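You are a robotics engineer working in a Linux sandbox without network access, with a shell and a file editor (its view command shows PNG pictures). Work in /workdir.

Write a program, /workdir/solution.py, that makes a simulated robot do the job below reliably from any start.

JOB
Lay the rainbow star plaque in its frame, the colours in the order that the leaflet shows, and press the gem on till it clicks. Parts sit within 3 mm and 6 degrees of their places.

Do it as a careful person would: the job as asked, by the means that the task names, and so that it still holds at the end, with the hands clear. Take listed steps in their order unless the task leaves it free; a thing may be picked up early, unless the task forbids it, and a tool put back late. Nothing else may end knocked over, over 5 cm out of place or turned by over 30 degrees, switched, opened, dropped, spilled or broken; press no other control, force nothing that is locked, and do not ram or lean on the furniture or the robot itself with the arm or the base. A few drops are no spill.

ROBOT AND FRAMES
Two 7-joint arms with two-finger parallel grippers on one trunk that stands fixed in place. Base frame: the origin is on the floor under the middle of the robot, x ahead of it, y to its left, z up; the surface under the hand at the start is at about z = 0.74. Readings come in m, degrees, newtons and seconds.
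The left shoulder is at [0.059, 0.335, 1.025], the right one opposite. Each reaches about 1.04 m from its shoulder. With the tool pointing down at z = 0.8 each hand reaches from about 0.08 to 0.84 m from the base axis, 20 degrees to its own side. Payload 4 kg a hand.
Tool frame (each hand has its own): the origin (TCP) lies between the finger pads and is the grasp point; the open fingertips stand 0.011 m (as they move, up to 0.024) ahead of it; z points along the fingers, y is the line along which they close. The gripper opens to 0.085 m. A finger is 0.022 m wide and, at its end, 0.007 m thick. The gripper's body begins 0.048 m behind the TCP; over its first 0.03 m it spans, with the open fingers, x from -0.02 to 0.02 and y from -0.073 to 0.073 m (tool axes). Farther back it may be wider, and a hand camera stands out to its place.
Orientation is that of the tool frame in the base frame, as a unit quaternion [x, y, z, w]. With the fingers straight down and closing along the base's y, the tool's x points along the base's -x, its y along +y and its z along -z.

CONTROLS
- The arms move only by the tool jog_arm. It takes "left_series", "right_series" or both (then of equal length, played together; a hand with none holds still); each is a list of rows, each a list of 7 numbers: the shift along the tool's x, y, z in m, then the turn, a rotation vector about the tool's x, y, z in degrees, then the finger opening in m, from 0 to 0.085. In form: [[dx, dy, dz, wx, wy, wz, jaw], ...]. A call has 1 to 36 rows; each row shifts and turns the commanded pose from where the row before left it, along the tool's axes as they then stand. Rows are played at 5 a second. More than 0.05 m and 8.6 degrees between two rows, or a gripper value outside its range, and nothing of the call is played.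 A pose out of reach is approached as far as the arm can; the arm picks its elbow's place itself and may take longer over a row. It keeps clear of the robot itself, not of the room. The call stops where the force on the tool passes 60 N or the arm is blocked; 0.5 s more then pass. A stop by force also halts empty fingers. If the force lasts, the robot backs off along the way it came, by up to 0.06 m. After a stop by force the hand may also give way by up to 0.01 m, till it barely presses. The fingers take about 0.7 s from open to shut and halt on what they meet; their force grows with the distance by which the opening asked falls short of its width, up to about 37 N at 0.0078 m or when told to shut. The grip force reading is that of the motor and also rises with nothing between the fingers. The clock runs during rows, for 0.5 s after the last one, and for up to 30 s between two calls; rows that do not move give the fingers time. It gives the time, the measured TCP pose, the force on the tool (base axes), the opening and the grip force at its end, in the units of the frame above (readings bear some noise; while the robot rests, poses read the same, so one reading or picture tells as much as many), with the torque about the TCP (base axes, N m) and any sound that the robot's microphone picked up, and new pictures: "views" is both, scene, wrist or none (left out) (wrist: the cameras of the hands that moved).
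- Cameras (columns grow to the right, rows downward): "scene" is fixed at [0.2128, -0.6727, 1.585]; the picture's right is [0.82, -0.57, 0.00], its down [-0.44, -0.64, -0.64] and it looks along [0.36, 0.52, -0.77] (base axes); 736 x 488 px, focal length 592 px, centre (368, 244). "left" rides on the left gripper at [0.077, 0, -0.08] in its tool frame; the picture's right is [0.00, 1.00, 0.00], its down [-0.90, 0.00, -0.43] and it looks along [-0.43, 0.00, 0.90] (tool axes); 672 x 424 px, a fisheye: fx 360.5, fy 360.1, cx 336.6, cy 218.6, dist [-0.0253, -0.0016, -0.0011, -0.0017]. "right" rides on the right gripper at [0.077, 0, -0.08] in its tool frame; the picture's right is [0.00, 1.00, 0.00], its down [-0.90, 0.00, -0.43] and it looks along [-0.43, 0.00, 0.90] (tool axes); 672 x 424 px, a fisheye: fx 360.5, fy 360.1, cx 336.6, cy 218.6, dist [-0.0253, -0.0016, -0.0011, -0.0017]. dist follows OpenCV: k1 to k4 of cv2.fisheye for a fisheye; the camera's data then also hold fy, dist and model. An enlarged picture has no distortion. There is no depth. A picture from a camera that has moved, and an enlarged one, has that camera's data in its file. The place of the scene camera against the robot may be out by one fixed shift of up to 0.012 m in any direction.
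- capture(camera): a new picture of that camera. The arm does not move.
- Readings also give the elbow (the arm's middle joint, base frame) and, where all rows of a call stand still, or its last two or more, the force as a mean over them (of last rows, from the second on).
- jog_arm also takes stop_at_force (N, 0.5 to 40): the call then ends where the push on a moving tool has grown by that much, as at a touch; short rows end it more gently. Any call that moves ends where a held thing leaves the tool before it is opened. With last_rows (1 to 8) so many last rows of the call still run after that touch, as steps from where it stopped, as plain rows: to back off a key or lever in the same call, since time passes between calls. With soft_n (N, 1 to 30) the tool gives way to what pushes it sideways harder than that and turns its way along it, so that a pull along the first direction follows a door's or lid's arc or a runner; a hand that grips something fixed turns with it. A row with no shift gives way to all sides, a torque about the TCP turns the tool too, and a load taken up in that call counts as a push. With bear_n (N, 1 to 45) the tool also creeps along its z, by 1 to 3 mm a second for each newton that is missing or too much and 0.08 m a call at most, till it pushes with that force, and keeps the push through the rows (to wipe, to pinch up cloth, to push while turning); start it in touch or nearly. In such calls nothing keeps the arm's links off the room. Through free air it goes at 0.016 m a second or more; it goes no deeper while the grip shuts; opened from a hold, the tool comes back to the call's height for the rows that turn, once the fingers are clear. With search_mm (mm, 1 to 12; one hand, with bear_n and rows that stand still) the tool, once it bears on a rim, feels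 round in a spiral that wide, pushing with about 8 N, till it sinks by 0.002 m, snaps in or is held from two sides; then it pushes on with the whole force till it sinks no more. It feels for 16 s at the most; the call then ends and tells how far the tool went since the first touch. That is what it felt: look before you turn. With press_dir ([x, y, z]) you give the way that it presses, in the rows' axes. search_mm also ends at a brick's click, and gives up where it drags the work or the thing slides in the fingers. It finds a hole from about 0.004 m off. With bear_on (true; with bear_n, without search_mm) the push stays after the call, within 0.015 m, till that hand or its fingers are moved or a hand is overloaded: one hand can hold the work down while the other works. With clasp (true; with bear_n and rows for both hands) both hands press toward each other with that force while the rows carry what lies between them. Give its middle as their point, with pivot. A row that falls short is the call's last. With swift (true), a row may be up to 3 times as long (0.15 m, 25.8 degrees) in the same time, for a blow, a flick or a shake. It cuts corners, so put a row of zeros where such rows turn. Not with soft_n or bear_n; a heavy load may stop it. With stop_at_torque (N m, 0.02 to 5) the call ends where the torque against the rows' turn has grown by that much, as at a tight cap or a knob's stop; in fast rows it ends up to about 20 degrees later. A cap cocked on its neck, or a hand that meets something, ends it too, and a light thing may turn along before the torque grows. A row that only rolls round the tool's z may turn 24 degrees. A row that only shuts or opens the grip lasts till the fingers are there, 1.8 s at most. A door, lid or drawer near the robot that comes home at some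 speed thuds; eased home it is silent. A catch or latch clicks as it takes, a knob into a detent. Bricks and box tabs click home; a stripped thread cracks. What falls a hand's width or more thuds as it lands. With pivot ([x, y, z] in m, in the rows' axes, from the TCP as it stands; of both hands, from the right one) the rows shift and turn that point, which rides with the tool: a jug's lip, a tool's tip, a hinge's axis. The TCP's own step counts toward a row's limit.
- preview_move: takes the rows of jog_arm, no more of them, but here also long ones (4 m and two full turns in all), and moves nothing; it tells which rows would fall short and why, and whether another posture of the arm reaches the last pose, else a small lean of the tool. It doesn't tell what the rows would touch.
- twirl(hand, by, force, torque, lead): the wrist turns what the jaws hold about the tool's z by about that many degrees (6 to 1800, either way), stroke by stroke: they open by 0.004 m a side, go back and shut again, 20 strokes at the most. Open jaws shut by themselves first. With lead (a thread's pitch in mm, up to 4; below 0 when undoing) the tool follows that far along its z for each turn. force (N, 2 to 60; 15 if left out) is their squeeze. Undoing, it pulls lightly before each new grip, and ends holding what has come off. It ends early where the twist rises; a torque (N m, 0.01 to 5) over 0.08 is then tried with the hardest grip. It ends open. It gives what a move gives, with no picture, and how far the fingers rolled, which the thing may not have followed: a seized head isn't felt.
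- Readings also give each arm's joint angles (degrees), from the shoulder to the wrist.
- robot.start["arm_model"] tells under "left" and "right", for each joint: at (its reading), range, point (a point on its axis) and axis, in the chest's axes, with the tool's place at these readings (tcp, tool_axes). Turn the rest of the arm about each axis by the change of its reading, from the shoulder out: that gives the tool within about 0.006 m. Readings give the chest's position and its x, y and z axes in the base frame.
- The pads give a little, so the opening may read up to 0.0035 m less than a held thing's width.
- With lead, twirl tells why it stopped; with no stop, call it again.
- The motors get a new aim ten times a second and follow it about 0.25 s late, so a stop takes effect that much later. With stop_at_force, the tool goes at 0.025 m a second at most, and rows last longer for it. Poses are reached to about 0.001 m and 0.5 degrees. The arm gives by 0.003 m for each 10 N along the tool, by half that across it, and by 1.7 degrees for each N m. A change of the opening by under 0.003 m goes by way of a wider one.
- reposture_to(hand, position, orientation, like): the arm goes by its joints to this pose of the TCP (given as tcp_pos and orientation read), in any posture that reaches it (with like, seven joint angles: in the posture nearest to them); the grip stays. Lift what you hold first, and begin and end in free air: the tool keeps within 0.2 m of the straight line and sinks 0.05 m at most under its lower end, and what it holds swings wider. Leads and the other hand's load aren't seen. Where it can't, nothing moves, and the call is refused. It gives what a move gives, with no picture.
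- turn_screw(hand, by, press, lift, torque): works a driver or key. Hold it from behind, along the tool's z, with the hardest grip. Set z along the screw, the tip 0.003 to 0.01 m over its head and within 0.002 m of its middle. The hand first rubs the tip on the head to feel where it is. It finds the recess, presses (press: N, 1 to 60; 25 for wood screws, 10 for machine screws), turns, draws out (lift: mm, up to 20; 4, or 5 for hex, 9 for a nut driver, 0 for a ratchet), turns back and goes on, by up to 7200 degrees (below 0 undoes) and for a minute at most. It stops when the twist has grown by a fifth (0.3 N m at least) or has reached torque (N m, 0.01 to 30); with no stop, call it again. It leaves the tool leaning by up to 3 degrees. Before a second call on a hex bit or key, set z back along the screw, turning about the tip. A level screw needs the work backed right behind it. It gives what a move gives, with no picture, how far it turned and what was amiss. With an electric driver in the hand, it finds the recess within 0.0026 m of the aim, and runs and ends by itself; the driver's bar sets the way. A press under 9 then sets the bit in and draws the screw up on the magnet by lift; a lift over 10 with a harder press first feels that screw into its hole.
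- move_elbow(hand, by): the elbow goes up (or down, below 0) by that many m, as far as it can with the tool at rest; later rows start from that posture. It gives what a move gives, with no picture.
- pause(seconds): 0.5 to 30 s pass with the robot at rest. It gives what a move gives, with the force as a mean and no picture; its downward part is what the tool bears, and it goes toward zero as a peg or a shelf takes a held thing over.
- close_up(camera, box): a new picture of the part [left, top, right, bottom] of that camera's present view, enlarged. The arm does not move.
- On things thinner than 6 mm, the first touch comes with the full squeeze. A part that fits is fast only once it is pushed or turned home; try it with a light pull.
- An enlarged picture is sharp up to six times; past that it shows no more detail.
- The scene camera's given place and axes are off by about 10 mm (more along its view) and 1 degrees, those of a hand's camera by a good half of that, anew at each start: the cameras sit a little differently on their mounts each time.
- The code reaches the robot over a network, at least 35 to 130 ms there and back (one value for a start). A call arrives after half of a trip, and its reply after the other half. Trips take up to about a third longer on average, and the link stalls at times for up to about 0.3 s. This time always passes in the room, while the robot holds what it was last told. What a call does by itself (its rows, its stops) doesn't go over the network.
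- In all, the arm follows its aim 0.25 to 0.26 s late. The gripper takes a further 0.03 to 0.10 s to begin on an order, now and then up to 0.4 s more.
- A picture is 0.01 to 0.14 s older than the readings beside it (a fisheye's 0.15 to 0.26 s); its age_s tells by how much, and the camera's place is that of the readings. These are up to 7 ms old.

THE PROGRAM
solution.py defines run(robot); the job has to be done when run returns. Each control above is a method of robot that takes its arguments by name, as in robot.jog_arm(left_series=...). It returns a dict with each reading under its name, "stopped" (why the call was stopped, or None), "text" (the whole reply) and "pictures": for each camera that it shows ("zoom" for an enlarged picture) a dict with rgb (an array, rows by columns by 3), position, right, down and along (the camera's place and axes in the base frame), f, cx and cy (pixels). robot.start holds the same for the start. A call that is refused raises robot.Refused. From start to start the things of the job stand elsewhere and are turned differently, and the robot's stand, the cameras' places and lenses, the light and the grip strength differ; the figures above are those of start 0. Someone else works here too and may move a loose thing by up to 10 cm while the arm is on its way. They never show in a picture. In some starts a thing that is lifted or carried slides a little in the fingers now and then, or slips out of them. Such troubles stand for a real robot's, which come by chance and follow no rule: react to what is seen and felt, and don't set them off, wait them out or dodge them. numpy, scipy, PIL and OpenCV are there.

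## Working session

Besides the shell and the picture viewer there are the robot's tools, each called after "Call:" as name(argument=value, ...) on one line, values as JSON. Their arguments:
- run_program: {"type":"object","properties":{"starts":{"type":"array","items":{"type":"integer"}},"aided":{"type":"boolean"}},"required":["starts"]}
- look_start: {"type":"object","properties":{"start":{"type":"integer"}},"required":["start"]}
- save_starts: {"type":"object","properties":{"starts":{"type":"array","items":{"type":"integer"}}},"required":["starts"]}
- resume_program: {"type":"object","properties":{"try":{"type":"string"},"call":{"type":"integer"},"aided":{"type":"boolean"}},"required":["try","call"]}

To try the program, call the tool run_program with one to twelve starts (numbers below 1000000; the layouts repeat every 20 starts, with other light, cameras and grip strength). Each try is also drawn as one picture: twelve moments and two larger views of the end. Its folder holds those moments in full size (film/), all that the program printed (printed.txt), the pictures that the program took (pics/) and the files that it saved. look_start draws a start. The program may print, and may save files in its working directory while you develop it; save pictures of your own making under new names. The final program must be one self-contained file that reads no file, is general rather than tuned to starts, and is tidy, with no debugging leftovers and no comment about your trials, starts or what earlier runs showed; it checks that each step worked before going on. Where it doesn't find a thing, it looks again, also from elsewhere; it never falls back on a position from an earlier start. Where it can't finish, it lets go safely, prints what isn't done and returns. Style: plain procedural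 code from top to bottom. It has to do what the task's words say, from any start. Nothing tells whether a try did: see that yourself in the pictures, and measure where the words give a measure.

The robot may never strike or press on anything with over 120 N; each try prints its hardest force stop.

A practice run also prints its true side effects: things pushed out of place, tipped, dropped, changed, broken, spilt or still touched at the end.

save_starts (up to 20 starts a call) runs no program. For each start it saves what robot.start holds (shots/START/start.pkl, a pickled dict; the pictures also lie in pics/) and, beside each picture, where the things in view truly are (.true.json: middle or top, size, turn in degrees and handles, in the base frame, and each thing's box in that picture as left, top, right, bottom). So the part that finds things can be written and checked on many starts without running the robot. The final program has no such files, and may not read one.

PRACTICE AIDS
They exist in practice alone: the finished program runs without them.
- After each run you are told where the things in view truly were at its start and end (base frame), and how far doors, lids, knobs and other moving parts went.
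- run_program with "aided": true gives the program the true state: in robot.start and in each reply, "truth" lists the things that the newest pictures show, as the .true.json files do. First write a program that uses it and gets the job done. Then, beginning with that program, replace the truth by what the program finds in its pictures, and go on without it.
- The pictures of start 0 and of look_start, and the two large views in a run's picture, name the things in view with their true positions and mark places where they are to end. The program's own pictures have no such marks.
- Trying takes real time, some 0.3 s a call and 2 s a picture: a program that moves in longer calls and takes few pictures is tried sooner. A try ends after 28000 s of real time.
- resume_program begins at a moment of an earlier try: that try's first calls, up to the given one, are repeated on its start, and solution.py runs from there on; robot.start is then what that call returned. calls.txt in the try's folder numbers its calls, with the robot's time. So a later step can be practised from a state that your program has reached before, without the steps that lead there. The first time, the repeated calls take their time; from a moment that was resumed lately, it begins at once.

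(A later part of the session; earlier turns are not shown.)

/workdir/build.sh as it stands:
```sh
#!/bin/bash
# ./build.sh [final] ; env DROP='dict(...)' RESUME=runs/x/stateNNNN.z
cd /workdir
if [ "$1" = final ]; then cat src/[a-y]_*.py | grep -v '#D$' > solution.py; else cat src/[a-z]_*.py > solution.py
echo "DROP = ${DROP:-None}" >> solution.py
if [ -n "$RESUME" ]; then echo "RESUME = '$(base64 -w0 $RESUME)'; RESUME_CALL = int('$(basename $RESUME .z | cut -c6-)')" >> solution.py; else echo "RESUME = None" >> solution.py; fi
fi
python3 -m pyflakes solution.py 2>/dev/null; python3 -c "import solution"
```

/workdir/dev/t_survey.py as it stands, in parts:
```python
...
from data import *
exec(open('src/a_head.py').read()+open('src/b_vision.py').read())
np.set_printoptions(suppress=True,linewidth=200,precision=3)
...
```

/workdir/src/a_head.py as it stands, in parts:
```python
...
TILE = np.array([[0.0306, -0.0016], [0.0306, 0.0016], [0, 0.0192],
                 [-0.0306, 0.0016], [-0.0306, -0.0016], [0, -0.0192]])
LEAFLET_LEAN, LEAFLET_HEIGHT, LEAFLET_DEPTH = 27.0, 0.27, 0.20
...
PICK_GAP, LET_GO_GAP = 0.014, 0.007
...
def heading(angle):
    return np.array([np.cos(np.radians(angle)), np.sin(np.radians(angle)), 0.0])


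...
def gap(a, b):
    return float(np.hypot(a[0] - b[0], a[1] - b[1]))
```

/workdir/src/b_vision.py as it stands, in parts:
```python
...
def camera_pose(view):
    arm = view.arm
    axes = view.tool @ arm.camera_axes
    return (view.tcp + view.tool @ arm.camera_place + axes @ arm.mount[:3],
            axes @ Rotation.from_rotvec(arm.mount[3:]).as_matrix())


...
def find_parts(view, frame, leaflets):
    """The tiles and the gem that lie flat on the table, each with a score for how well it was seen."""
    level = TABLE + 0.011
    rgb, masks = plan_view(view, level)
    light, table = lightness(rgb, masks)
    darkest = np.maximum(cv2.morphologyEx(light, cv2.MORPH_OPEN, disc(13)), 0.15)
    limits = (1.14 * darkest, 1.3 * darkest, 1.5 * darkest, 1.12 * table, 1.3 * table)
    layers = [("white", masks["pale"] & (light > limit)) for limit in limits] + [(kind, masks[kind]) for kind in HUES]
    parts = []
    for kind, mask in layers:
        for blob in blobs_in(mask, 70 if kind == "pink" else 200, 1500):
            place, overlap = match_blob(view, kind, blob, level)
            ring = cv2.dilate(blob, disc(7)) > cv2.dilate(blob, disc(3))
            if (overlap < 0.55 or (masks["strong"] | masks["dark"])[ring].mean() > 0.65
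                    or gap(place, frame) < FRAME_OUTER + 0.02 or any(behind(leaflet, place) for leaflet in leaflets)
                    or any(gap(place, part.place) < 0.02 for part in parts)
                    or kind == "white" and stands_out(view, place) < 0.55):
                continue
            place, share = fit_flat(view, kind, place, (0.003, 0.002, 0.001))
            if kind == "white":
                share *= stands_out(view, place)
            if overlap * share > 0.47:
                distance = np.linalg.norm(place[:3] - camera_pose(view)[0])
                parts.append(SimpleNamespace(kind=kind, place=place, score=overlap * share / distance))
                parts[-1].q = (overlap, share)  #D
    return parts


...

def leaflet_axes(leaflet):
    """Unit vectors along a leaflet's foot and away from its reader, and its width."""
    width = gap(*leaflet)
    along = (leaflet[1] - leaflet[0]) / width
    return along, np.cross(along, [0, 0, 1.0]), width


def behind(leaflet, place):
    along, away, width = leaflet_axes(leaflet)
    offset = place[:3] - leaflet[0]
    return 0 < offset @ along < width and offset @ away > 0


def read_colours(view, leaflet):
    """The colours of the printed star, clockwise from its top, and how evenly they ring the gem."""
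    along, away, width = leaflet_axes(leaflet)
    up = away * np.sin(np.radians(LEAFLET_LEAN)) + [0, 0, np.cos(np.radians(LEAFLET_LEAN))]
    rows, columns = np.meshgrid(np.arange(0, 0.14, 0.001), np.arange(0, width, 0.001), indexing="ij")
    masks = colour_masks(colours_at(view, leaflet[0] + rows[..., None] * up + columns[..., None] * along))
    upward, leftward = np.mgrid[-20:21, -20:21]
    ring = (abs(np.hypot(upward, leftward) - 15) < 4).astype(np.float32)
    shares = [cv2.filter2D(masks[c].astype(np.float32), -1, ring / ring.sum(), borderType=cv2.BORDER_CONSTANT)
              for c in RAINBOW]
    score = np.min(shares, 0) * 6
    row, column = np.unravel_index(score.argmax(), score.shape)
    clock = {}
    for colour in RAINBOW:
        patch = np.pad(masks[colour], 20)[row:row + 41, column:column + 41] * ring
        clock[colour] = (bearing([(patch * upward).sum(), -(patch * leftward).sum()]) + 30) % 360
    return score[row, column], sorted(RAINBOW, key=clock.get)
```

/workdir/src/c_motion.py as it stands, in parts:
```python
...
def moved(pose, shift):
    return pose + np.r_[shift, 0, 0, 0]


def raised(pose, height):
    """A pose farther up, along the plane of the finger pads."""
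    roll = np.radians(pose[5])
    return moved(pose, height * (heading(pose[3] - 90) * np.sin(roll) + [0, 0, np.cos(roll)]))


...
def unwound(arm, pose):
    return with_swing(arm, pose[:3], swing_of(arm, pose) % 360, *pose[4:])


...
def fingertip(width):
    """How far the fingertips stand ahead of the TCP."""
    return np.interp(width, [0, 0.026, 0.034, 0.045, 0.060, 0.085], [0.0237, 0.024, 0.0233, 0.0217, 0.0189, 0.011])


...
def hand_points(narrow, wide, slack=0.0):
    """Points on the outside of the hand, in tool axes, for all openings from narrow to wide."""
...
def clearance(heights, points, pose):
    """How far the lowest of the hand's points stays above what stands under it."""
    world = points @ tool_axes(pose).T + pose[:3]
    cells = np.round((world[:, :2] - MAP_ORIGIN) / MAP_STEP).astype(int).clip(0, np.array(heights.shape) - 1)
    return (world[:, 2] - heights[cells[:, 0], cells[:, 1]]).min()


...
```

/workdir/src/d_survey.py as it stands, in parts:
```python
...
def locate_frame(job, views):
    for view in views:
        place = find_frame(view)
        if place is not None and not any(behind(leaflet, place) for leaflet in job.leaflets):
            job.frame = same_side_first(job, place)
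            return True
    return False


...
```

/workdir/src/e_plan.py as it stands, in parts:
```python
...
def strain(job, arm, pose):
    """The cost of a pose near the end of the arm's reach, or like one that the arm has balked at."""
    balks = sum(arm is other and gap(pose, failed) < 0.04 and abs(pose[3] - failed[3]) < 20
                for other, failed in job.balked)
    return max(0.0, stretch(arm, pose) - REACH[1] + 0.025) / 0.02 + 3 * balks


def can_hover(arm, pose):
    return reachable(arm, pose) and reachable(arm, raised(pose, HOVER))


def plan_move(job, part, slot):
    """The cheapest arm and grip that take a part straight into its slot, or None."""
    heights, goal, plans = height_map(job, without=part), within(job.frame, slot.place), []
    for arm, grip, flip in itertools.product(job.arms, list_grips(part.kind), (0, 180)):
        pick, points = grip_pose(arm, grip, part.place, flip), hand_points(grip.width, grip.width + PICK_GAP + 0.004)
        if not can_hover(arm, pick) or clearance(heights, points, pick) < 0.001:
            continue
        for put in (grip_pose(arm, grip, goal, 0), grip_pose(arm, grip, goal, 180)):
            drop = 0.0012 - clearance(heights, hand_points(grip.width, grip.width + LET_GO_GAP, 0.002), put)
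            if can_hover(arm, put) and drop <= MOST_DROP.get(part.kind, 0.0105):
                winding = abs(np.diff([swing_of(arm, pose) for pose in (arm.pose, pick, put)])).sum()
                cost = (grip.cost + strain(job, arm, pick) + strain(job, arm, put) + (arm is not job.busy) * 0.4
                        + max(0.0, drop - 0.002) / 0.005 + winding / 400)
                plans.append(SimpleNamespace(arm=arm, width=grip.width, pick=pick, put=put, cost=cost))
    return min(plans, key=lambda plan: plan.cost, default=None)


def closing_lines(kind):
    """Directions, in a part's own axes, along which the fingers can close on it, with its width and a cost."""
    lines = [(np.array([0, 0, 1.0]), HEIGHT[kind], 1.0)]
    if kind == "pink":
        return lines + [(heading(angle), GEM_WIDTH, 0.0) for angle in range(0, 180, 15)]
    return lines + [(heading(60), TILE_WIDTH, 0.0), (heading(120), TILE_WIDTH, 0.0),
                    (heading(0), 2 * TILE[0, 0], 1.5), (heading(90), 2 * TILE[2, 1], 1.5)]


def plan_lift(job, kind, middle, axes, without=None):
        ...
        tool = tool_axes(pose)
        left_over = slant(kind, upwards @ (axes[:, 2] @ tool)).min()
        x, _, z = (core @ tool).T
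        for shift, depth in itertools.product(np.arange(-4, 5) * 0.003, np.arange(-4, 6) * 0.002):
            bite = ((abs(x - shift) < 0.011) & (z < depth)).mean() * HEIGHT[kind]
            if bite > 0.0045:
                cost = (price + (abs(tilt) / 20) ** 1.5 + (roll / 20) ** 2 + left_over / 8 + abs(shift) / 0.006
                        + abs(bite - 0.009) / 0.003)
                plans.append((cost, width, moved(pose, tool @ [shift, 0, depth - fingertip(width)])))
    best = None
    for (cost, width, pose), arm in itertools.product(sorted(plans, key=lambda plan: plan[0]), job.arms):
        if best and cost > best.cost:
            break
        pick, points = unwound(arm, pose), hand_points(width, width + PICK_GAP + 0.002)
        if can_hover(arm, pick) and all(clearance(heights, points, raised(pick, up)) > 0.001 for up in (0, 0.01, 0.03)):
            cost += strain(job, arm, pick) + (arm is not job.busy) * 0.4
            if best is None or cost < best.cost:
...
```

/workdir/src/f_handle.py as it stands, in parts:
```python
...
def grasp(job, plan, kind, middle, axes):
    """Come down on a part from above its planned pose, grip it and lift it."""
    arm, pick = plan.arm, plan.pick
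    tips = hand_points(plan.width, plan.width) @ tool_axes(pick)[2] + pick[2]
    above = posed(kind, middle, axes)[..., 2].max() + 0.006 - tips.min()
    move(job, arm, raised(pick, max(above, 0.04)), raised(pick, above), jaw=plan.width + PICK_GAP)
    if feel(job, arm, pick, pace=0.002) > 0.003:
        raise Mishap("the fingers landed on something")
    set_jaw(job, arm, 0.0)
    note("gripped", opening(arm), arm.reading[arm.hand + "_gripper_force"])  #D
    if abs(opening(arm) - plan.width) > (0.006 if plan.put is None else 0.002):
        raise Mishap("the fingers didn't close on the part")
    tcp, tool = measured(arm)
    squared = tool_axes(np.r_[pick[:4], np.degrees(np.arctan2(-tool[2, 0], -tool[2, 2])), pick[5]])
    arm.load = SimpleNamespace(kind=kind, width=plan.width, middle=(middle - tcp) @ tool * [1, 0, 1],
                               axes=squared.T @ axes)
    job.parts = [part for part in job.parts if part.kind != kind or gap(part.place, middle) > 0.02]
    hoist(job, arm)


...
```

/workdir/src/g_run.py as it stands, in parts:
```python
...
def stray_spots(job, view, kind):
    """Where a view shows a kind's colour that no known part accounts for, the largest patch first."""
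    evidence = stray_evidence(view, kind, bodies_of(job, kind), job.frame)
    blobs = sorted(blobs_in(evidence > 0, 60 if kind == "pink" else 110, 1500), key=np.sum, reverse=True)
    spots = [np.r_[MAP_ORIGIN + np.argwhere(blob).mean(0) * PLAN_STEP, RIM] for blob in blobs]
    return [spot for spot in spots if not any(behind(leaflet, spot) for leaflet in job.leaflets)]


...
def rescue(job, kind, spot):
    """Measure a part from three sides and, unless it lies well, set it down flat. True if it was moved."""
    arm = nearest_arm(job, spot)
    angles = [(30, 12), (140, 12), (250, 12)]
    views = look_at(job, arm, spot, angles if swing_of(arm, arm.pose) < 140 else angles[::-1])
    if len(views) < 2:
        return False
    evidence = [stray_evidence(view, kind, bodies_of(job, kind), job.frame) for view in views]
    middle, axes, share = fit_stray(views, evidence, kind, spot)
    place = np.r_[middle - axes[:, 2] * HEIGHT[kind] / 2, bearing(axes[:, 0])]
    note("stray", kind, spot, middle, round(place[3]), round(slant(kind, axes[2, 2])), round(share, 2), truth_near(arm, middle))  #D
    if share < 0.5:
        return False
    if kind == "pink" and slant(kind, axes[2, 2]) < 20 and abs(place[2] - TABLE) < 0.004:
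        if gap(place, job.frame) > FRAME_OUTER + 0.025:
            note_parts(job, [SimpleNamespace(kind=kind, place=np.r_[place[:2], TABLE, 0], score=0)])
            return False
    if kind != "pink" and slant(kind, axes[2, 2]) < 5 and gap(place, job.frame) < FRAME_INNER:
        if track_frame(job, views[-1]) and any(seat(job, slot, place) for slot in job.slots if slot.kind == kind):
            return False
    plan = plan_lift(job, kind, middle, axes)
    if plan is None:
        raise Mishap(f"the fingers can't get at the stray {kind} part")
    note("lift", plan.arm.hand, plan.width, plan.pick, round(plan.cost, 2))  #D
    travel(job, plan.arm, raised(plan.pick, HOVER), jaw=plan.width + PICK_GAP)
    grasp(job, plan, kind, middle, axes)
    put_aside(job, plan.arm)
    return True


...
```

View /workdir/pics/m.png

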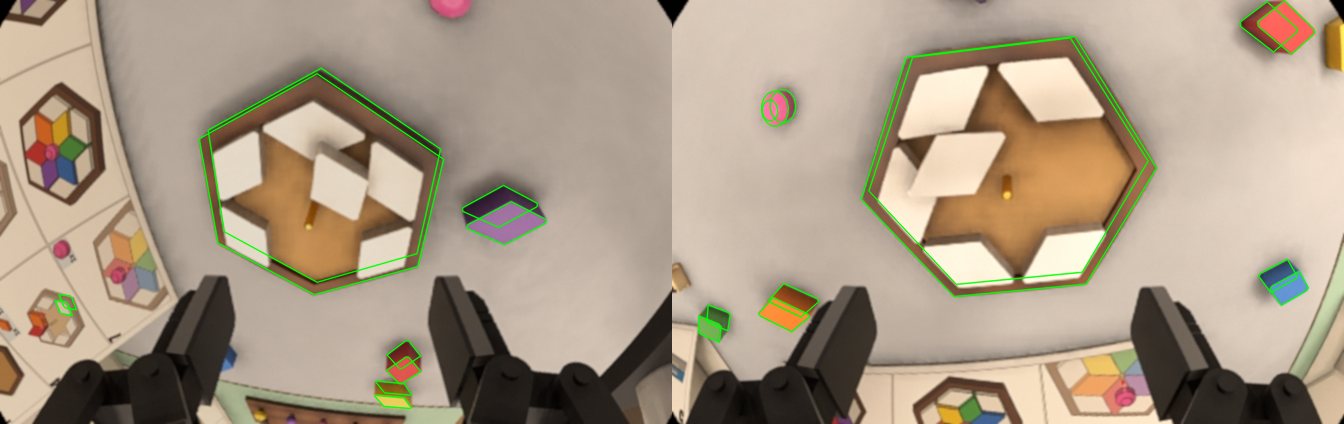

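```bash
cd /workdir && python3 - <<'E'
import re
p='src/b_vision.py'; s=open(p).read()
old=s[s.index("def leaflet_axes("):s.index("    rows, columns = np.meshgrid(np.arange(0, 0.14")]
new='''def leaflet_axes(leaflet):
    """Unit vectors along a leaflet's foot, away from its reader and up its sheet, and its width."""
    width = gap(*leaflet)
    along = (leaflet[1] - leaflet[0]) / width
    away = np.cross(along, [0, 0, 1.0])
    return along, away, away * np.sin(np.radians(LEAFLET_LEAN)) + [0, 0, np.cos(np.radians(LEAFLET_LEAN))], width


def printed(view, leaflets, place):
    """Whether what a view shows at a place is only a picture on a leaflet."""
    for leaflet in leaflets:
        along, _, up, width = leaflet_axes(leaflet)
        near, far = (np.array([camera_pose(view)[0], place[:3]]) - leaflet[0]) @ np.c_[along, np.cross(along, up)]
        if near[1] < 0 < far[1] and -0.01 < np.interp(0, [near[1], far[1]], [near[0], far[0]]) < width + 0.01:
            return True
    return False


def read_colours(view, leaflet):
    """The colours of the printed star, clockwise from its top, and how evenly they ring the gem."""
    along, _, up, width = leaflet_axes(leaflet)
'''
s=s.replace(old,new)
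s=s.replace("any(behind(leaflet, place) for leaflet in leaflets)","printed(view, leaflets, place)")
open(p,'w').write(s)
p='src/d_survey.py'; s=open(p).read()
s=s.replace("not any(behind(leaflet, place) for leaflet in job.leaflets)","not printed(view, job.leaflets, place)")
s=s.replace("along, away, width = leaflet_axes(leaflet)","along, away, _, width = leaflet_axes(leaflet)")
open(p,'w').write(s)
p='src/g_run.py'; s=open(p).read()
s=s.replace("not any(behind(leaflet, spot) for leaflet in job.leaflets)","not printed(view, job.leaflets, spot)")
s=s.replace("jaw=plan.width + PICK_GAP","jaw=plan.jaw").replace("if share < 0.5:\n        return False","if share < 0.57:\n        return False")
open(p,'w').write(s)
p='src/f_handle.py'; s=open(p).read()
s=s.replace("jaw=plan.width + PICK_GAP","jaw=plan.jaw")
open(p,'w').write(s)
p='src/e_plan.py'; s=open(p).read()
s=s.replace("plans.append(SimpleNamespace(arm=arm, width=grip.width, pick=pick, put=put, cost=cost))",
"""plans.append(SimpleNamespace(arm=arm, width=grip.width, jaw=grip.width + PICK_GAP, pick=pick, put=put,
                                             cost=cost))""")
old=s[s.index("                plans.append((cost, width, moved("):]
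new='''                pick = moved(pose, tool @ [shift, 0, depth - fingertip(width)])
                plans += [(cost, width, width + PICK_GAP, pick), (cost + 1.5, width, width + PICK_GAP / 2, pick)]
    best = None
    for (cost, width, jaw, pose), arm in itertools.product(sorted(plans, key=lambda plan: plan[0]), job.arms):
        if best and cost > best.cost:
            break
        pick, points = unwound(arm, pose), hand_points(width, jaw + 0.001)
        if can_hover(arm, pick) and all(clearance(heights, points, raised(pick, up)) > 0.001 for up in (0, 0.01, 0.03)):
            cost += strain(job, arm, pick) + (arm is not job.busy) * 0.4
            if best is None or cost < best.cost:
                best = SimpleNamespace(arm=arm, width=width, jaw=jaw, pick=pick, put=None, cost=cost)
    return best
'''
s=s.replace(old,new)
s=s.replace("(heading(0), 2 * TILE[0, 0], 1.5), (heading(90), 2 * TILE[2, 1], 1.5)","(heading(0), 2 * TILE[0, 0], 2.5), (heading(90), 2 * TILE[2, 1], 2.0)")
open(p,'w').write(s)
E
grep -n "behind" src/*.py; ./build.sh; python3 dev/t_survey.py 2>&1 | tail -25 | cut -c1-200
```

```text
21 n 13 worst [(0.82, 'pi'), (0.89, 'wh'), (0.89, 'wh')] FALSE []  missed [] 16.5
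25 n 13 worst [(0.76, 'wh'), (0.8, 'wh'), (0.83, 'pi')] FALSE []  missed [] 18.5
27 n 13 worst [(0.87, 'wh'), (0.89, 'pi'), (0.89, 'wh')] FALSE []  missed [] 15.1
28 n 13 worst [(0.79, 'wh'), (0.82, 'wh'), (0.83, 'wh')] FALSE []  missed [] 14.9
29 n 13 worst [(0.83, 'pi'), (0.86, 'wh'), (0.88, 'wh')] FALSE []  missed [] 14.4
32 n 13 worst [(0.79, 'pi'), (0.79, 'wh'), (0.9, 'gr')] FALSE []  missed [] 16.4
34 n 13 worst [(0.83, 'pi'), (0.84, 'gr'), (0.86, 'wh')] FALSE []  missed [] 16.0
35 n 13 worst [(0.76, 'pi'), (0.83, 'wh'), (0.9, 'gr')] FALSE []  missed [] 16.3
38 n 13 worst [(0.74, 'wh'), (0.77, 'pi'), (0.88, 'wh')] FALSE []  missed [] 16.9
39 n 13 worst [(0.82, 'wh'), (0.85, 'wh'), (0.9, 'gr')] FALSE []  missed [] 16.8
```

Call:
run_program(starts=[8,14,18,19], aided=true)

```text
start 8: the program ran to its end; ended at 1266 s after 359 calls; force stops 0; side effects: none; picture: runs/016_start8/film.png
truly, at the start (base frame, m): plaque frame middle [0.694, 0.097, 0.759], turned -98.0 degrees; low diamond tile middle [0.444, 0.166, 0.746], turned -14.0 degrees; tall diamond tile middle [0.485, 0.264, 0.75], turned -86.0 degrees; low diamond tile middle [0.443, 0.062, 0.746], turned 99.0 degrees; tall diamond tile middle [0.565, -0.225, 0.75], turned -37.0 degrees; low diamond tile middle [0.59, 0.365, 0.746], turned -91.0 degrees; tall diamond tile middle [0.609, 0.26, 0.75], turned -145.0 degrees; low diamond tile middle [0.702, -0.098, 0.746], turned 97.0 degrees; tall diamond tile middle [0.858, -0.252, 0.75], turned 179.0 degrees; low diamond tile middle [0.389, -0.008, 0.746], turned 178.0 degrees; tall diamond tile middle [0.744, 0.334, 0.75], turned -115.0 degrees; low diamond tile middle [0.772, -0.176, 0.746], turned -68.0 degrees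; tall diamond tile middle [0.555, -0.047, 0.75], turned -99.0 degrees; centre gem middle [0.515, 0.136, 0.748], turned -93.0 degrees; faceted bead middle [0.559, 0.474, 0.76], turned -90.0 degrees; large bead middle [0.609, 0.474, 0.763], turned -90.0 degrees
truly, at the end (base frame, m): plaque frame middle [0.696, 0.096, 0.759], turned -97.0 degrees; low diamond tile middle [0.688, 0.036, 0.756], turned -7.0 degrees; tall diamond tile middle [0.732, 0.092, 0.76], turned -8.0 degrees; low diamond tile middle [0.744, 0.059, 0.756], turned 53.0 degrees; tall diamond tile middle [0.71, 0.064, 0.76], turned -68.0 degrees; low diamond tile middle [0.64, 0.073, 0.756], turned -67.0 degrees; tall diamond tile middle [0.675, 0.068, 0.76], turned -127.0 degrees; low diamond tile middle [0.752, 0.119, 0.756], turned 112.0 degrees; tall diamond tile middle [0.661, 0.101, 0.76], turned 172.0 degrees; low diamond tile middle [0.704, 0.156, 0.756], turned 173.0 degrees; tall diamond tile middle [0.682, 0.13, 0.76], turned -68.0 degrees; low diamond tile middle [0.648, 0.133, 0.756], turned 53.0 degrees; tall diamond tile middle [0.718, 0.124, 0.76], turned -128.0 degrees; centre gem middle [0.696, 0.096, 0.779], turned -97.0 degrees; thumb nut middle [0.534, -0.365, 0.745], turned -90.0 degrees; faceted bead middle [0.559, 0.474, 0.76], turned -90.0 degrees
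Done: all twelve tiles lie in the frame and the gem has clicked on.

start 14: the program ran to its end; ended at 762 s after 264 calls; force stops 0; side effects: none; picture: runs/016_start14/film.png
truly, at the start (base frame, m): plaque frame middle [0.68, -0.106, 0.759], turned -91.0 degrees; low diamond tile middle [0.538, 0.003, 0.746], turned 20.0 degrees; tall diamond tile middle [0.409, -0.111, 0.75], turned -161.0 degrees; low diamond tile middle [0.447, 0.091, 0.746], turned -24.0 degrees; tall diamond tile middle [0.583, -0.347, 0.75], turned -91.0 degrees; low diamond tile middle [0.692, 0.107, 0.746], turned -78.0 degrees; tall diamond tile middle [0.61, 0.142, 0.75], turned 70.0 degrees; low diamond tile middle [0.684, -0.351, 0.746], turned -99.0 degrees; tall diamond tile middle [0.429, -0.297, 0.75], turned 70.0 degrees; low diamond tile middle [0.658, -0.258, 0.746], turned 27.0 degrees; tall diamond tile middle [0.629, 0.236, 0.75], turned 33.0 degrees; low diamond tile middle [0.899, -0.303, 0.746], turned 57.0 degrees; tall diamond tile middle [0.548, -0.118, 0.75], turned -56.0 degrees; centre gem middle [0.778, -0.273, 0.748], turned -91.0 degrees; faceted bead middle [0.559, 0.324, 0.76], turned -90.0 degrees; large bead middle [0.609, 0.324, 0.763], turned -90.0 degrees
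truly, at the end (base frame, m): plaque frame middle [0.682, -0.108, 0.759], turned -92.0 degrees; low diamond tile middle [0.735, -0.08, 0.756], turned -62.0 degrees; tall diamond tile middle [0.718, -0.109, 0.76], turned 179.0 degrees; low diamond tile middle [0.684, -0.048, 0.756], turned -2.0 degrees; tall diamond tile middle [0.699, -0.14, 0.76], turned -62.0 degrees; low diamond tile middle [0.734, -0.14, 0.756], turned -122.0 degrees; tall diamond tile middle [0.663, -0.139, 0.76], turned 58.0 degrees; low diamond tile middle [0.629, -0.137, 0.756], turned -62.0 degrees; tall diamond tile middle [0.646, -0.107, 0.76], turned -1.0 degrees; low diamond tile middle [0.68, -0.169, 0.756], turned 178.0 degrees; tall diamond tile middle [0.665, -0.077, 0.76], turned 118.0 degrees; low diamond tile middle [0.631, -0.077, 0.756], turned 58.0 degrees; tall diamond tile middle [0.7, -0.078, 0.76], turned -122.0 degrees; centre gem middle [0.682, -0.108, 0.779], turned -99.0 degrees; thumb nut middle [0.534, -0.515, 0.745], turned -90.0 degrees; large bead middle [0.609, 0.324, 0.763], turned -90.0 degrees
Done: all twelve tiles lie in the frame and the gem has clicked on.

start 18: the program ran to its end; ended at 642 s after 214 calls; force stops 0; side effects: none; picture: runs/016_start18/film.png
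truly, at the start (base frame, m): plaque frame middle [0.608, 0.082, 0.759], turned -95.0 degrees; low diamond tile middle [0.546, 0.27, 0.746], turned -142.0 degrees; tall diamond tile middle [0.631, 0.248, 0.75], turned -114.0 degrees; low diamond tile middle [0.417, 0.243, 0.746], turned -144.0 degrees; tall diamond tile middle [0.495, -0.079, 0.75], turned -102.0 degrees; low diamond tile middle [0.534, 0.38, 0.746], turned -39.0 degrees; tall diamond tile middle [0.409, 0.158, 0.75], turned 14.0 degrees; low diamond tile middle [0.588, -0.116, 0.746], turned -43.0 degrees; tall diamond tile middle [0.513, -0.23, 0.75], turned -17.0 degrees; low diamond tile middle [0.811, -0.201, 0.746], turned -88.0 degrees; tall diamond tile middle [0.632, 0.341, 0.75], turned -73.0 degrees; low diamond tile middle [0.695, -0.141, 0.746], turned 6.0 degrees; tall diamond tile middle [0.381, 0.076, 0.75], turned 147.0 degrees; centre gem middle [0.456, 0.06, 0.748], turned -105.0 degrees; letter k block middle [0.584, -0.305, 0.753], turned -90.0 degrees; letter t block middle [0.664, -0.305, 0.753], turned -86.0 degrees
truly, at the end (base frame, m): plaque frame middle [0.604, 0.083, 0.759], turned -96.0 degrees; low diamond tile middle [0.66, 0.108, 0.756], turned 114.0 degrees; tall diamond tile middle [0.64, 0.08, 0.76], turned 175.0 degrees; low diamond tile middle [0.549, 0.058, 0.756], turned 114.0 degrees; tall diamond tile middle [0.619, 0.052, 0.76], turned -65.0 degrees; low diamond tile middle [0.555, 0.118, 0.756], turned -126.0 degrees; tall diamond tile middle [0.583, 0.054, 0.76], turned 54.0 degrees; low diamond tile middle [0.654, 0.048, 0.756], turned 54.0 degrees; tall diamond tile middle [0.569, 0.086, 0.76], turned -6.0 degrees; low diamond tile middle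 [0.61, 0.143, 0.756], turned -6.0 degrees; tall diamond tile middle [0.589, 0.116, 0.76], turned -66.0 degrees; low diamond tile middle [0.599, 0.023, 0.756], turned -6.0 degrees; tall diamond tile middle [0.624, 0.112, 0.76], turned -126.0 degrees; centre gem middle [0.604, 0.083, 0.779], turned -111.0 degrees; thumb nut middle [0.484, -0.365, 0.745], turned -90.0 degrees; faceted bead middle [0.509, 0.474, 0.76], turned -90.0 degrees
Done: all twelve tiles lie in the frame and the gem has clicked on.

start 19: the program ran to its end; ended at 807 s after 265 calls; force stops 0; side effects: none; picture: runs/016_start19/film.png
truly, at the start (base frame, m): plaque frame middle [0.649, 0.068, 0.759], turned -87.0 degrees; low diamond tile middle [0.391, 0.252, 0.746], turned -51.0 degrees; tall diamond tile middle [0.583, 0.236, 0.75], turned 83.0 degrees; low diamond tile middle [0.433, 0.155, 0.746], turned 158.0 degrees; tall diamond tile middle [0.485, 0.061, 0.75], turned -34.0 degrees; low diamond tile middle [0.776, 0.394, 0.746], turned 112.0 degrees; tall diamond tile middle [0.515, 0.317, 0.75], turned 78.0 degrees; low diamond tile middle [0.415, -0.173, 0.746], turned -144.0 degrees; tall diamond tile middle [0.667, -0.253, 0.75], turned 174.0 degrees; low diamond tile middle [0.564, -0.134, 0.746], turned -43.0 degrees; tall diamond tile middle [0.679, 0.266, 0.75], turned -8.0 degrees; low diamond tile middle [0.486, -0.245, 0.746], turned -6.0 degrees; tall diamond tile middle [0.815, -0.247, 0.75], turned -177.0 degrees; centre gem middle [0.39, 0.083, 0.748], turned -113.0 degrees; faceted bead middle [0.509, 0.474, 0.76], turned -90.0 degrees; large bead middle [0.559, 0.474, 0.763], turned -90.0 degrees
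truly, at the end (base frame, m): plaque frame middle [0.648, 0.07, 0.759], turned -88.0 degrees; low diamond tile middle [0.65, 0.009, 0.756], turned 2.0 degrees; tall diamond tile middle [0.684, 0.071, 0.76], turned 2.0 degrees; low diamond tile middle [0.701, 0.041, 0.756], turned -118.0 degrees; tall diamond tile middle [0.667, 0.039, 0.76], turned -58.0 degrees; low diamond tile middle [0.646, 0.13, 0.756], turned 2.0 degrees; tall diamond tile middle [0.631, 0.038, 0.76], turned 62.0 degrees; low diamond tile middle [0.597, 0.038, 0.756], turned -58.0 degrees; tall diamond tile middle [0.612, 0.069, 0.76], turned -178.0 degrees; low diamond tile middle [0.699, 0.101, 0.756], turned 122.0 degrees; tall diamond tile middle [0.629, 0.1, 0.76], turned -58.0 degrees; low diamond tile middle [0.594, 0.098, 0.756], turned 62.0 degrees; tall diamond tile middle [0.664, 0.101, 0.76], turned -118.0 degrees; centre gem middle [0.648, 0.07, 0.779], turned -121.0 degrees; thumb nut middle [0.484, -0.365, 0.745], turned -90.0 degrees; letter a block middle [0.554, -0.37, 0.753], turned -93.0 degrees
Done: all twelve tiles lie in the frame and the gem has clicked on.
```

```bash
cd /workdir && python3 dev/sumlog.py runs/016_start* | cut -c1-1100
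```

```text
runs/016_start14 [264 761] st whX7 
 !![32] the part left the fingers; T1 STRAY white [ 0.729 -0.077 0.756] -60 1 0.73 TRUE low [0.729, -0.077, 0.756] yaw 121.0 tilt 0 lift(w0.034 t-6 r-0 c2.07) aside(t-4 r0 s1) T0 wh (0.4,-0.3,-0°,1.0) wh (0.4,0.2,0°,1.0) wh (-0.3,-0.3,-0°,1.0) wh (0.4,-0.3,-0°,1.0) aside(t-28 r0 s2) wh (0.6,-0.3,0°,1.0) wh (0.4,0.3,-0°,1.0) reX11 re (1.0,0.4,0°,0.98) orX12 orX12 or (0.5,-0.0,0°,0.94) ye (1.3,-0.1,-0°,1.0) gr (1.2,-0.0,1°,0.94) bl (1.6,0.2,0°,0.97) pu (1.4,0.8,-1°,0.9) T0 gem [1.082 0.103 5.074] False LOAD [-0.665 -0.137 0.877 0.006 -5.721 -0.004] 0.8 gem [0.443 0.186 4.486] False gem [ 1.082 -0.328 4.167] False gem [ 1.094 -0.991 3.413] False <snap> gem 10 [ 1.694 -0.891 -1.287] True
Done: all twelve tiles lie in the frame and the gem has clicked on.
runs/016_start18 [214 641] st wh (0.4,0.2,0°,1.0) wh (0.2,0.5,0°,1.0) wh (-0.5,-0.2,-0°,1.0) wh (-0.4,-0.3,0°,1.0) wh (0.1,0.3,0°,1.0) aside(t16 r0 s2) wh (-0.4,0.0,0°,1.0) re (0.9,-0.6,0°,1.0) or (0.3,0.7,1°,0.95) ye (1.2,0.0,-0°,0.98) gr (1.2,0.5,-0°,0.98) bl (1.1,0.2,-0°,1.0) pu (1.3,0.8,-0°,1.0) T0 <snap> gem [ 0.588 -0.172 -0.146] True
Done: all twelve tiles lie in the frame and the gem has clicked on.
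runs/016_start19 [265 806] st 
 !![25] the fingers didn't close on the part; T0 wh (-0.6,-1.7,0°,1.0) 
 !![44] the white tile doesn't seem to sit well; T1 STRAY white [0.7 0.099 0.757] -58 2 0.7 TRUE low [0.7, 0.099, 0.756] yaw 123.0 tilt 0 wh30(-0.3,-1.5,0°,1.0) 
 !![53] the white part isn't where it was; T0 
 !![65] the left  16 (left hand): the held thing left the tool; the co; T1 STRAY white [0.614 0.08 0.757] 36 2 0.75 TRUE low [0.613, 0.08, 0.756] yaw -143.0 tilt 0 lift(w0.034 t6 r1 c1.75) aside(t8 r0 s1) T0 wh (-0.2,-0.7,-0°,1.0) wh (0.1,0.6,0°,1.0) wh (-0.4,-0.4,0°,1.0) wh (0.1,0.2,0°,1.0) wh (0.4,-0.0,0°,1.0) re (1.8,-0.3,0°,0.96) or (1.7,-0.3,-0°,0.95) ye (1.5,-0.3,-0°,1.0) gr (0.2,0.5,-2°,0.67) bl (1.8,0.1,-0°,1.0) LOAD [-1.741 -0.235 0.625 -0.094 -1.265 -0.432] 0.91 puX12 pu (0.8,0.2,1°,0.9) T0 gem [0.708 0.149 5.732] False gem [-0.023 0.009 5.331] False <snap> gem [0.138 0.196 0.834] True
Done: all twelve tiles lie in the frame and the gem has clicked on.
runs/016_start8 [359 1264] s wh (0.3,-0.2,0°,1.0) LOAD [ 1.686 -0.372 3.63 -0.158 3.918 -0.366] 0.85 wh (-0.1,-0.4,-0°,1.0) wh (0.6,-0.4,0°,1.0) wh (0.2,0.5,0°,1.0) LOAD [ 1.172 -0.163 -0.697 0.002 -0.727 -0.127] 0.96 wh (0.4,-0.2,0°,1.0) wh (-1.5,-1.2,1°,1.0) 
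 !![104] the white tile doesn't seem to sit well; T1 STRAY white [0.704 0.156 0.757] -7 1 0.73 TRUE low [0.704, 0.156, 0.756] yaw 173.0 tilt 0 wh-270(-1.0,-1.7,1°,1.0) T1 STRAY white [0.704 0.156 0.757] -7 1 0.74 TRUE low [0.704, 0.156, 0.756] yaw 173.0 tilt 0 re (1.4,-0.1,0°,0.93) or (1.0,0.4,-0°,0.98) 
 !![144] the part left the fingers; T0 wh-270(-1.2,-1.3,1°,1.0) ye (0.4,0.3,0°,0.98) 
 !![170] the green part doesn't stay put; T0 wh-270(-1.5,-1.2,1°,1.0) 
 !![184] the green part doesn't stay put; T0 wh-270(-1.3,-1.3,1°,1.0) 
 !![198] the green part doesn't stay put; T0 wh-270(-1.3,-1.3,1°,1.0) STRAY green [ 0.858 -0.253 0.751] -1 2 0.79 TRUE tall [0.858, -0.252, 0.75] yaw 179.0 tilt 0 lift(w0.034 t18 r-2 c1.9) 
 !![214] the right  6 (right hand): the held thing left the tool; the c; T0 wh-270(-1.4,-1.3,1°,1.0) STRAY green [ 0.814 -0.303 0.752] -70 3 0.78 TRUE tall [0.814, -0.304, 0.752] yaw 110.0 tilt 177 lift(w0.034 t18 r-1 c4.25) aside(t16 r0 s0) gr (0.9,-0.1,-1°,1.0) blX10 bl (2.0,0.1,0°,0.98) pu (1.6,0.1,0°,0.95) T0 
 !![286] the pink part isn't where it was; T0 STRAY pink [0.515 0.136 0.748] -167 3 0.7 TRUE cent [0.515, 0.136, 0.748] yaw -93.0 tilt 0 gem [0.685 0.355 5.736] False gem [ 0.321 -0.186 5.017] False gem [0.999 0.139 4.992] False gem [ 0.315 -0.067 4.814] False gem [-0.039 0.169 4.978] False gem [0.562 0.128 5.535] False gem [ 0.21 -0.198 5.084] False gem [0.128 0.893 4.66 ] False 
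 !![331] the gem doesn't go on the pin; aside(t0 r0 s1) T0 STRAY pink [0.511 0.04 0.748] 46 1 0.77 TRUE cent [0.511, 0.04, 0.748] yaw -99.0 tilt 0 <snap> gem [-0.212 -0.045 -0.045] True
Done: all twelve tiles lie in the frame and the gem has clicked on.
```

View /workdir/runs/016_start8/film.png

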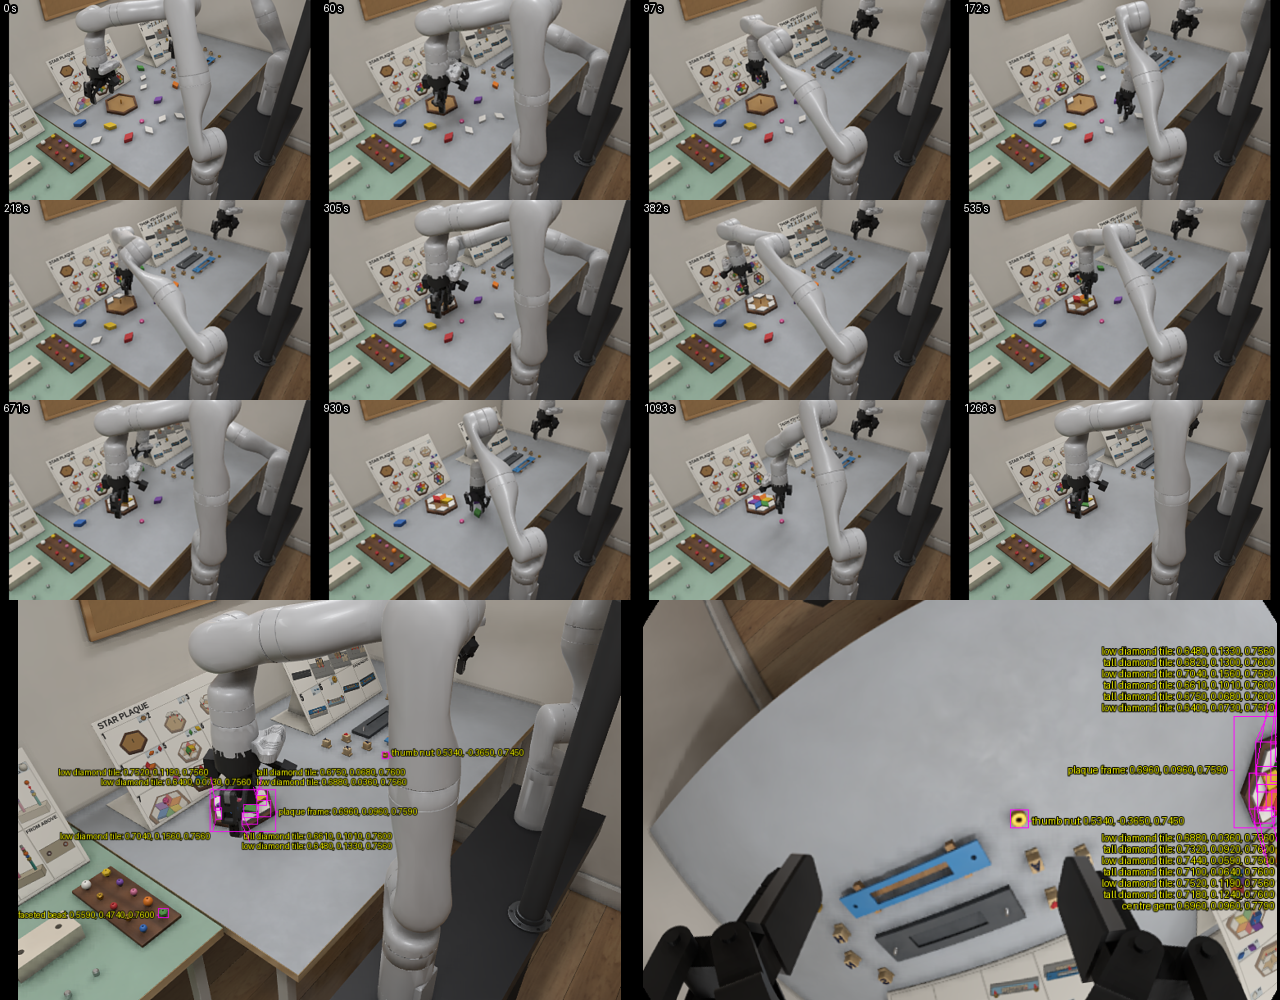

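```bash
cd /workdir && for d in runs/01[0126]_*; do echo $d $(grep -h "\] gem " $d/log.txt | sed 's/.*gem //; s/False/F/; s/True/T/' | tr -s ' '); done | cut -c1-250; grep -n "^\[\(29[0-9]\|30[0-9]\) " runs/016_start8/log.txt | cut -c1-230 | tail -32
```

```text
runs/010_start1
runs/010_start2 [ 0.26 -1.029 4.731] F [ 0.056 -0.172 -0.014] T
runs/010_start3 [-0.565 0.467 0.015] T
runs/010_start4
runs/011_start1 [ 0.215 -0.315 5.723] F [-0.016 -0.39 0.253] F 10 [ 0.284 -0.29 -0.647] T
runs/011_start4 [-0.761 0.466 -0.122] T
runs/011_start5 [0.332 0.158 5.128] F [0.207 0.143 0.183] T
runs/011_start7 [-0.225 -0.015 -0.144] T
runs/011_start8
runs/011_start9 [-0.061 -0.265 -0.342] T
runs/012_start10 [-0.785 0.48 0.23 ] T
runs/012_start11 [ 0.04 -0.31 -0.417] T
runs/012_start12 [ 0.702 0.28 -0.367] T
runs/012_start14
runs/012_start15 [ 0.4 -0.104 -0.148] T
runs/012_start6
runs/016_start14 [1.082 0.103 5.074] F [0.443 0.186 4.486] F [ 1.082 -0.328 4.167] F [ 1.094 -0.991 3.413] F 10 [ 1.694 -0.891 -1.287] T
runs/016_start18 [ 0.588 -0.172 -0.146] T
runs/016_start19 [0.708 0.149 5.732] F [-0.023 0.009 5.331] F [0.138 0.196 0.834] T
runs/016_start8 [0.685 0.355 5.736] F [ 0.321 -0.186 5.017] F [0.999 0.139 4.992] F [ 0.315 -0.067 4.814] F [-0.039 0.169 4.978] F [0.562 0.128 5.535] F [ 0.21 -0.198 5.084] F [0.128 0.893 4.66 ] F [-0.212 -0.045 -0.045] T
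670:[294 1063] stray pink [0.515 0.136 0.748] [0.515 0.136 0.748] -167 3 0.7 TRUE cent [0.515, 0.136, 0.748] yaw -93.0 tilt 0
671:[294 1063] plan pink [0.515 0.136 0.74  0.   ] left 0.0255 [  0.515   0.136   0.766 210.      0.      0.   ] [  0.696   0.096   0.797 202.275   0.      0.   ] 0.06
672:[294 1063] travel left 1 0.002
673:[295 1093]   mv l [  0.515   0.136   0.836 210.      0.      0.   ] [-0.8 -0.  -0.2] [-0.1  0.2 -0.1] w 0.0397 F [0.6, 0.1, 0.9] j7 -42.1 ez 1.3505  VIEW102 
674:[295 1093] seen pink [ 0.515  0.136  0.74  -4.613] (np.float32(0.89705884), 0.853448275862069)
675:[295 1093] plan pink [ 0.515  0.136  0.74  -4.613] left 0.0255 [  0.515   0.136   0.766 205.387   0.      0.   ] [  0.696   0.096   0.797 202.275   0.      0.   ] 0.03
676:[296 1096]   mv l [  0.515   0.136   0.786 205.387   0.      0.   ] [-0.3  0.1  0.3] [0.  0.  0.2] w 0.0397 F [0.8, -0.2, -0.1] j7 -37.5 ez 1.3278   
677:[297 1099]   mv l [  0.515   0.136   0.766 205.387   0.      0.   ] [-0.5  0.8  0.2] [ 0.  -0.1  0.2] w 0.0397 F [0.9, 0.3, 0.2] j7 -37.0 ez 1.3199 {'stop_at_force': 3.0}  
678:[298 1100]   mv l [  0.515   0.136   0.766 205.387   0.      0.   ] [-0.6  0.9  0.1] [ 0.  -0.1  0.2] w 0.0247 F [-0.4, -0.9, -0.6] j7 -37.0 ez 1.3199   
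679:[298 1100] gripped 0.0247 19.9
680:[299 1102]   mv l [  0.515   0.136   0.812 205.387   0.      0.   ] [-0.8  0.4 -0.2] [ 0.  -0.1  0.2] w 0.0247 F [0.3, 0.9, 0.1] j7 -38.2 ez 1.3423   
681:[299 1102] travel left 1 0.002
682:[300 1105]   mv l [  0.696   0.096   0.812 202.275  -0.112   0.   ] [-1.8  0.8  0.4] [-0.  -0.   0.2] w 0.0247 F [0.5, 0.9, -0.2] j7 -37.4 ez 1.214  VIEW103 
683:[300 1105] load [-0.303 -0.339  0.365 -0.01   0.601 -0.001] 0.83
684:[300 1105] frame [ 0.172  0.039 -0.103] 0.91
685:[301 1106]   mv l [  0.697   0.096   0.809 202.17    0.489   0.   ] [ 0.3 -0.   0.6] [-0.1 -0.3 -0.3] w 0.0247 F [-0.8, 0.3, -0.3] j7 -36.8 ez 1.2083   
686:[302 1109]   mv l [  0.697   0.096   0.796 202.17    0.489   0.   ] [0.7 0.4 6.7] [-0.1 -0.2 -0.3] w 0.0247 F [-0.1, -0.2, 0.6] j7 -36.8 ez 1.2073 {'stop_at_force': 3.0}  stopped in row 11 (left hand): the force on the tool ch
687:[302 1109] gem [0.685 0.355 5.736] False
688:[303 1110]   mv l [  0.697   0.096   0.818 202.17    0.489   0.   ] [ 0.4  0.1 -1. ] [-0.1 -0.3 -0.3] w 0.0247 F [0.1, -0.2, -0.2] j7 -36.9 ez 1.2109   
689:[303 1110] travel left 1 0.002
690:[304 1112]   mv l [  0.697   0.096   0.812 202.17    0.489   0.   ] [ 0.7  0.2 -0.2] [-0.1 -0.3 -0.3] w 0.0247 F [-0.1, 0.0, 0.4] j7 -36.9 ez 1.2084  VIEW104 
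691:[304 1112] load [-0.326 -0.051  0.423  0.002  0.069  0.001] 0.86
692:[304 1112] frame [ 0.118  0.056 -0.003] 0.96
693:[305 1113]   mv l [  0.697   0.096   0.81  202.167   0.558   0.   ] [ 0.9 -0.3 -0.1] [-0.1 -0.3 -0.3] w 0.0247 F [-0.2, -0.5, 0.2] j7 -36.9 ez 1.2088   
694:[306 1116]   mv l [  0.697   0.096   0.797 202.167   0.558   0.   ] [ 0.3 -0.2  6. ] [0.3 0.1 0.2] w 0.0247 F [-0.4, -0.1, 0.6] j7 -37.6 ez 1.2024 {'stop_at_force': 3.0}  stopped in row 12 (left hand): the force on the tool ch
695:[306 1116] gem [ 0.321 -0.186  5.017] False
696:[307 1118]   mv l [  0.697   0.096   0.818 202.167   0.558   0.   ] [ 0.6 -0.5  0.9] [ 0.3 -0.   0.2] w 0.0247 F [0.0, -0.5, -0.3] j7 -37.7 ez 1.2107   
697:[307 1118] travel left 1 0.002
698:[308 1119]   mv l [  0.697   0.096   0.813 202.167   0.558   0.   ] [0.7 0.  0.1] [0.3 0.1 0.2] w 0.0247 F [0.8, -0.6, -0.1] j7 -37.6 ez 1.2077  VIEW105 
699:[308 1119] load [-0.09   0.078  0.129 -0.003  0.213  0.004] 0.89
700:[308 1119] frame [-0.002  0.173  0.027] 0.94
701:[309 1120]   mv l [  0.697   0.096   0.81  202.198   0.772   0.   ] [ 1.5 -0.1 -0.3] [0.1 0.3 0.2] w 0.0247 F [0.0, 0.2, -0.3] j7 -37.5 ez 1.2014   
```

```bash
cd /workdir && grep "^\[\(16[4-9]\|170\) " runs/016_start8/log.txt | grep -v travel | cut -c1-200; grep "^\[\(28[4-6]\) " runs/016_start8/log.txt | grep -v travel | cut -c1-200
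```

```text
[164 554]   mv r [   0.848   -0.247    0.844 -211.828  -24.       0.   ] [-0.2  0.5  0.5] [-0.3 -0.   0.2] w 0.0479 F [0.6, -0.1, 0.3] j7 -42.3 ez 1.1849  VIEW54 
[164 554] seen green [ 0.858 -0.252  0.74  -1.642] (np.float32(0.94182825), 0.927710843373494)
[164 554] plan green [ 0.858 -0.252  0.74  -1.642] right 0.0341 [  0.85   -0.247   0.774 -31.642  24.      0.   ] None 1.93
[165 564]   mv r [  0.616  -0.273   0.844 -32.739   0.      0.   ] [-0.4 -0.3  0.4] [ 0.1 -0.   0.2] w 0.0479 F [-1.3, 0.4, 0.9] j7 121.5 ez 1.3015   
[166 566]   mv r [  0.85   -0.247   0.844 -31.642  24.      0.   ] [ 0.3  0.8 -0.1] [ 0.2  0.2 -0.1] w 0.0479 F [0.2, -0.5, 0.3] j7 124.1 ez 1.1731  VIEW55 
[166 566] seen green [ 0.857 -0.252  0.74  -1.874] (np.float32(0.9809725), 0.8452380952380952)
[166 566] plan green [ 0.857 -0.252  0.74  -1.874] right 0.0341 [   0.848   -0.257    0.774 -331.874   24.       0.   ] None 1.51
[167 576]   mv r [   0.616   -0.277    0.844 -220.53     0.       0.   ] [ 0.3 -0.7 -0.4] [ 0.3 -0.1 -0.2] w 0.0479 F [0.6, 0.3, 0.1] j7 -36.4 ez 1.3214   
[168 582]   mv r [   0.848   -0.257    0.844 -331.874   24.       0.   ] [-0.5 -0.5 -0.5] [-0.1  0.3  0. ] w 0.0479 F [0.1, 0.6, -0.3] j7 -133.4 ez 1.1974  VIEW56 
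[168 582] seen green [ 0.857 -0.253  0.74  -1.834] (np.float32(0.9315353), 0.9880952380952381)
[168 582] plan green [ 0.857 -0.253  0.74  -1.834] right 0.0341 [  0.849  -0.247   0.774 -31.834  24.      0.   ] None 1.89
[169 592]   mv r [   0.616   -0.276    0.844 -143.107    0.       0.   ] [ 0.2 -0.5  0.2] [-0.1  0.1  0.2] w 0.0479 F [1.0, 0.0, -1.9] j7 28.3 ez 1.3258   
[170 598]   mv r [  0.849  -0.247   0.844 -31.834  24.      0.   ] [0.  0.4 0.2] [-0.   0.   0.1] w 0.0479 F [0.5, 0.0, 0.4] j7 123.7 ez 1.1766  VIEW57 
[170 598] seen green [ 0.857 -0.252  0.74  -1.87 ] (np.float32(0.96694213), 0.9166666666666666)
[170 598] MISHAP the green part doesn't stay put
[284 1020]   mv l [  0.719   0.124   0.866 202.064  -0.907   0.   ] [ 0.7  0.7 -0.1] [-0.1 -0.   0.1] w 0.0848 F [0.7, 0.8, 0.0] j7 -38.9 ez 1.2142  VIEW94 
[284 1020] frame [ 0.35   0.217 -0.008] 1.0
[284 1020] inspect purple -300 [1.599 0.061] 0.4 0.95
[285 1025]   mv l [  0.704   0.135   0.876  79.384 -18.      0.   ] [ 0.5 -0.4 -0.4] [ 0.1 -0.1  0. ] w 0.0848 F [0.5, -0.2, 1.3] j7 83.6 ez 1.221  VIEW95 
[285 1025] frame [ 0.181  0.051 -0.005] 1.0
[285 1025] tidy []
[285 1025] inspect white 30 [ 0.235 -0.235] -0.31 1.0
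[285 1025] inspect white -30 [ 0.156 -0.116] -0.03 1.0
[285 1025] inspect white -90 [ 0.079 -0.067] 0.07 1.0
[285 1025] inspect white -150 [0.144 0.16 ] 0.08 1.0
[285 1025] inspect white -210 [0.376 0.099] 0.21 1.0
[285 1025] inspect white -270 [0.318 0.045] 0.17 1.0
[285 1025] inspect red 0 [ 1.557 -0.008] -0.35 0.94
[285 1025] inspect orange -60 [1.353 0.256] -0.79 0.97
[285 1025] inspect yellow -120 [0.832 0.537] -0.15 0.98
[285 1025] inspect green -180 [1.37  0.157] -0.39 0.96
[285 1025] inspect blue -240 [1.318 0.036] -0.09 0.98
[285 1025] inspect purple -300 [ 0.939 -0.524] -0.61 0.98
[285 1025] plan pink [0.515 0.137 0.74  2.861] left 0.0255 [ 0.515  0.137  0.766 62.861  0.     0.   ] [ 0.696  0.096  0.797 52.188  0.     0.   ] 0.06
[286 1031]   mv l [ 0.515  0.137  0.836 62.861  0.     0.   ] [ 1.2 -0.4  0.7] [-0.  -0.2  0.1] w 0.0392 F [0.3, -0.1, 0.2] j7 73.9 ez 1.3418  VIEW96 
[286 1031] MISHAP the pink part isn't where it was
```

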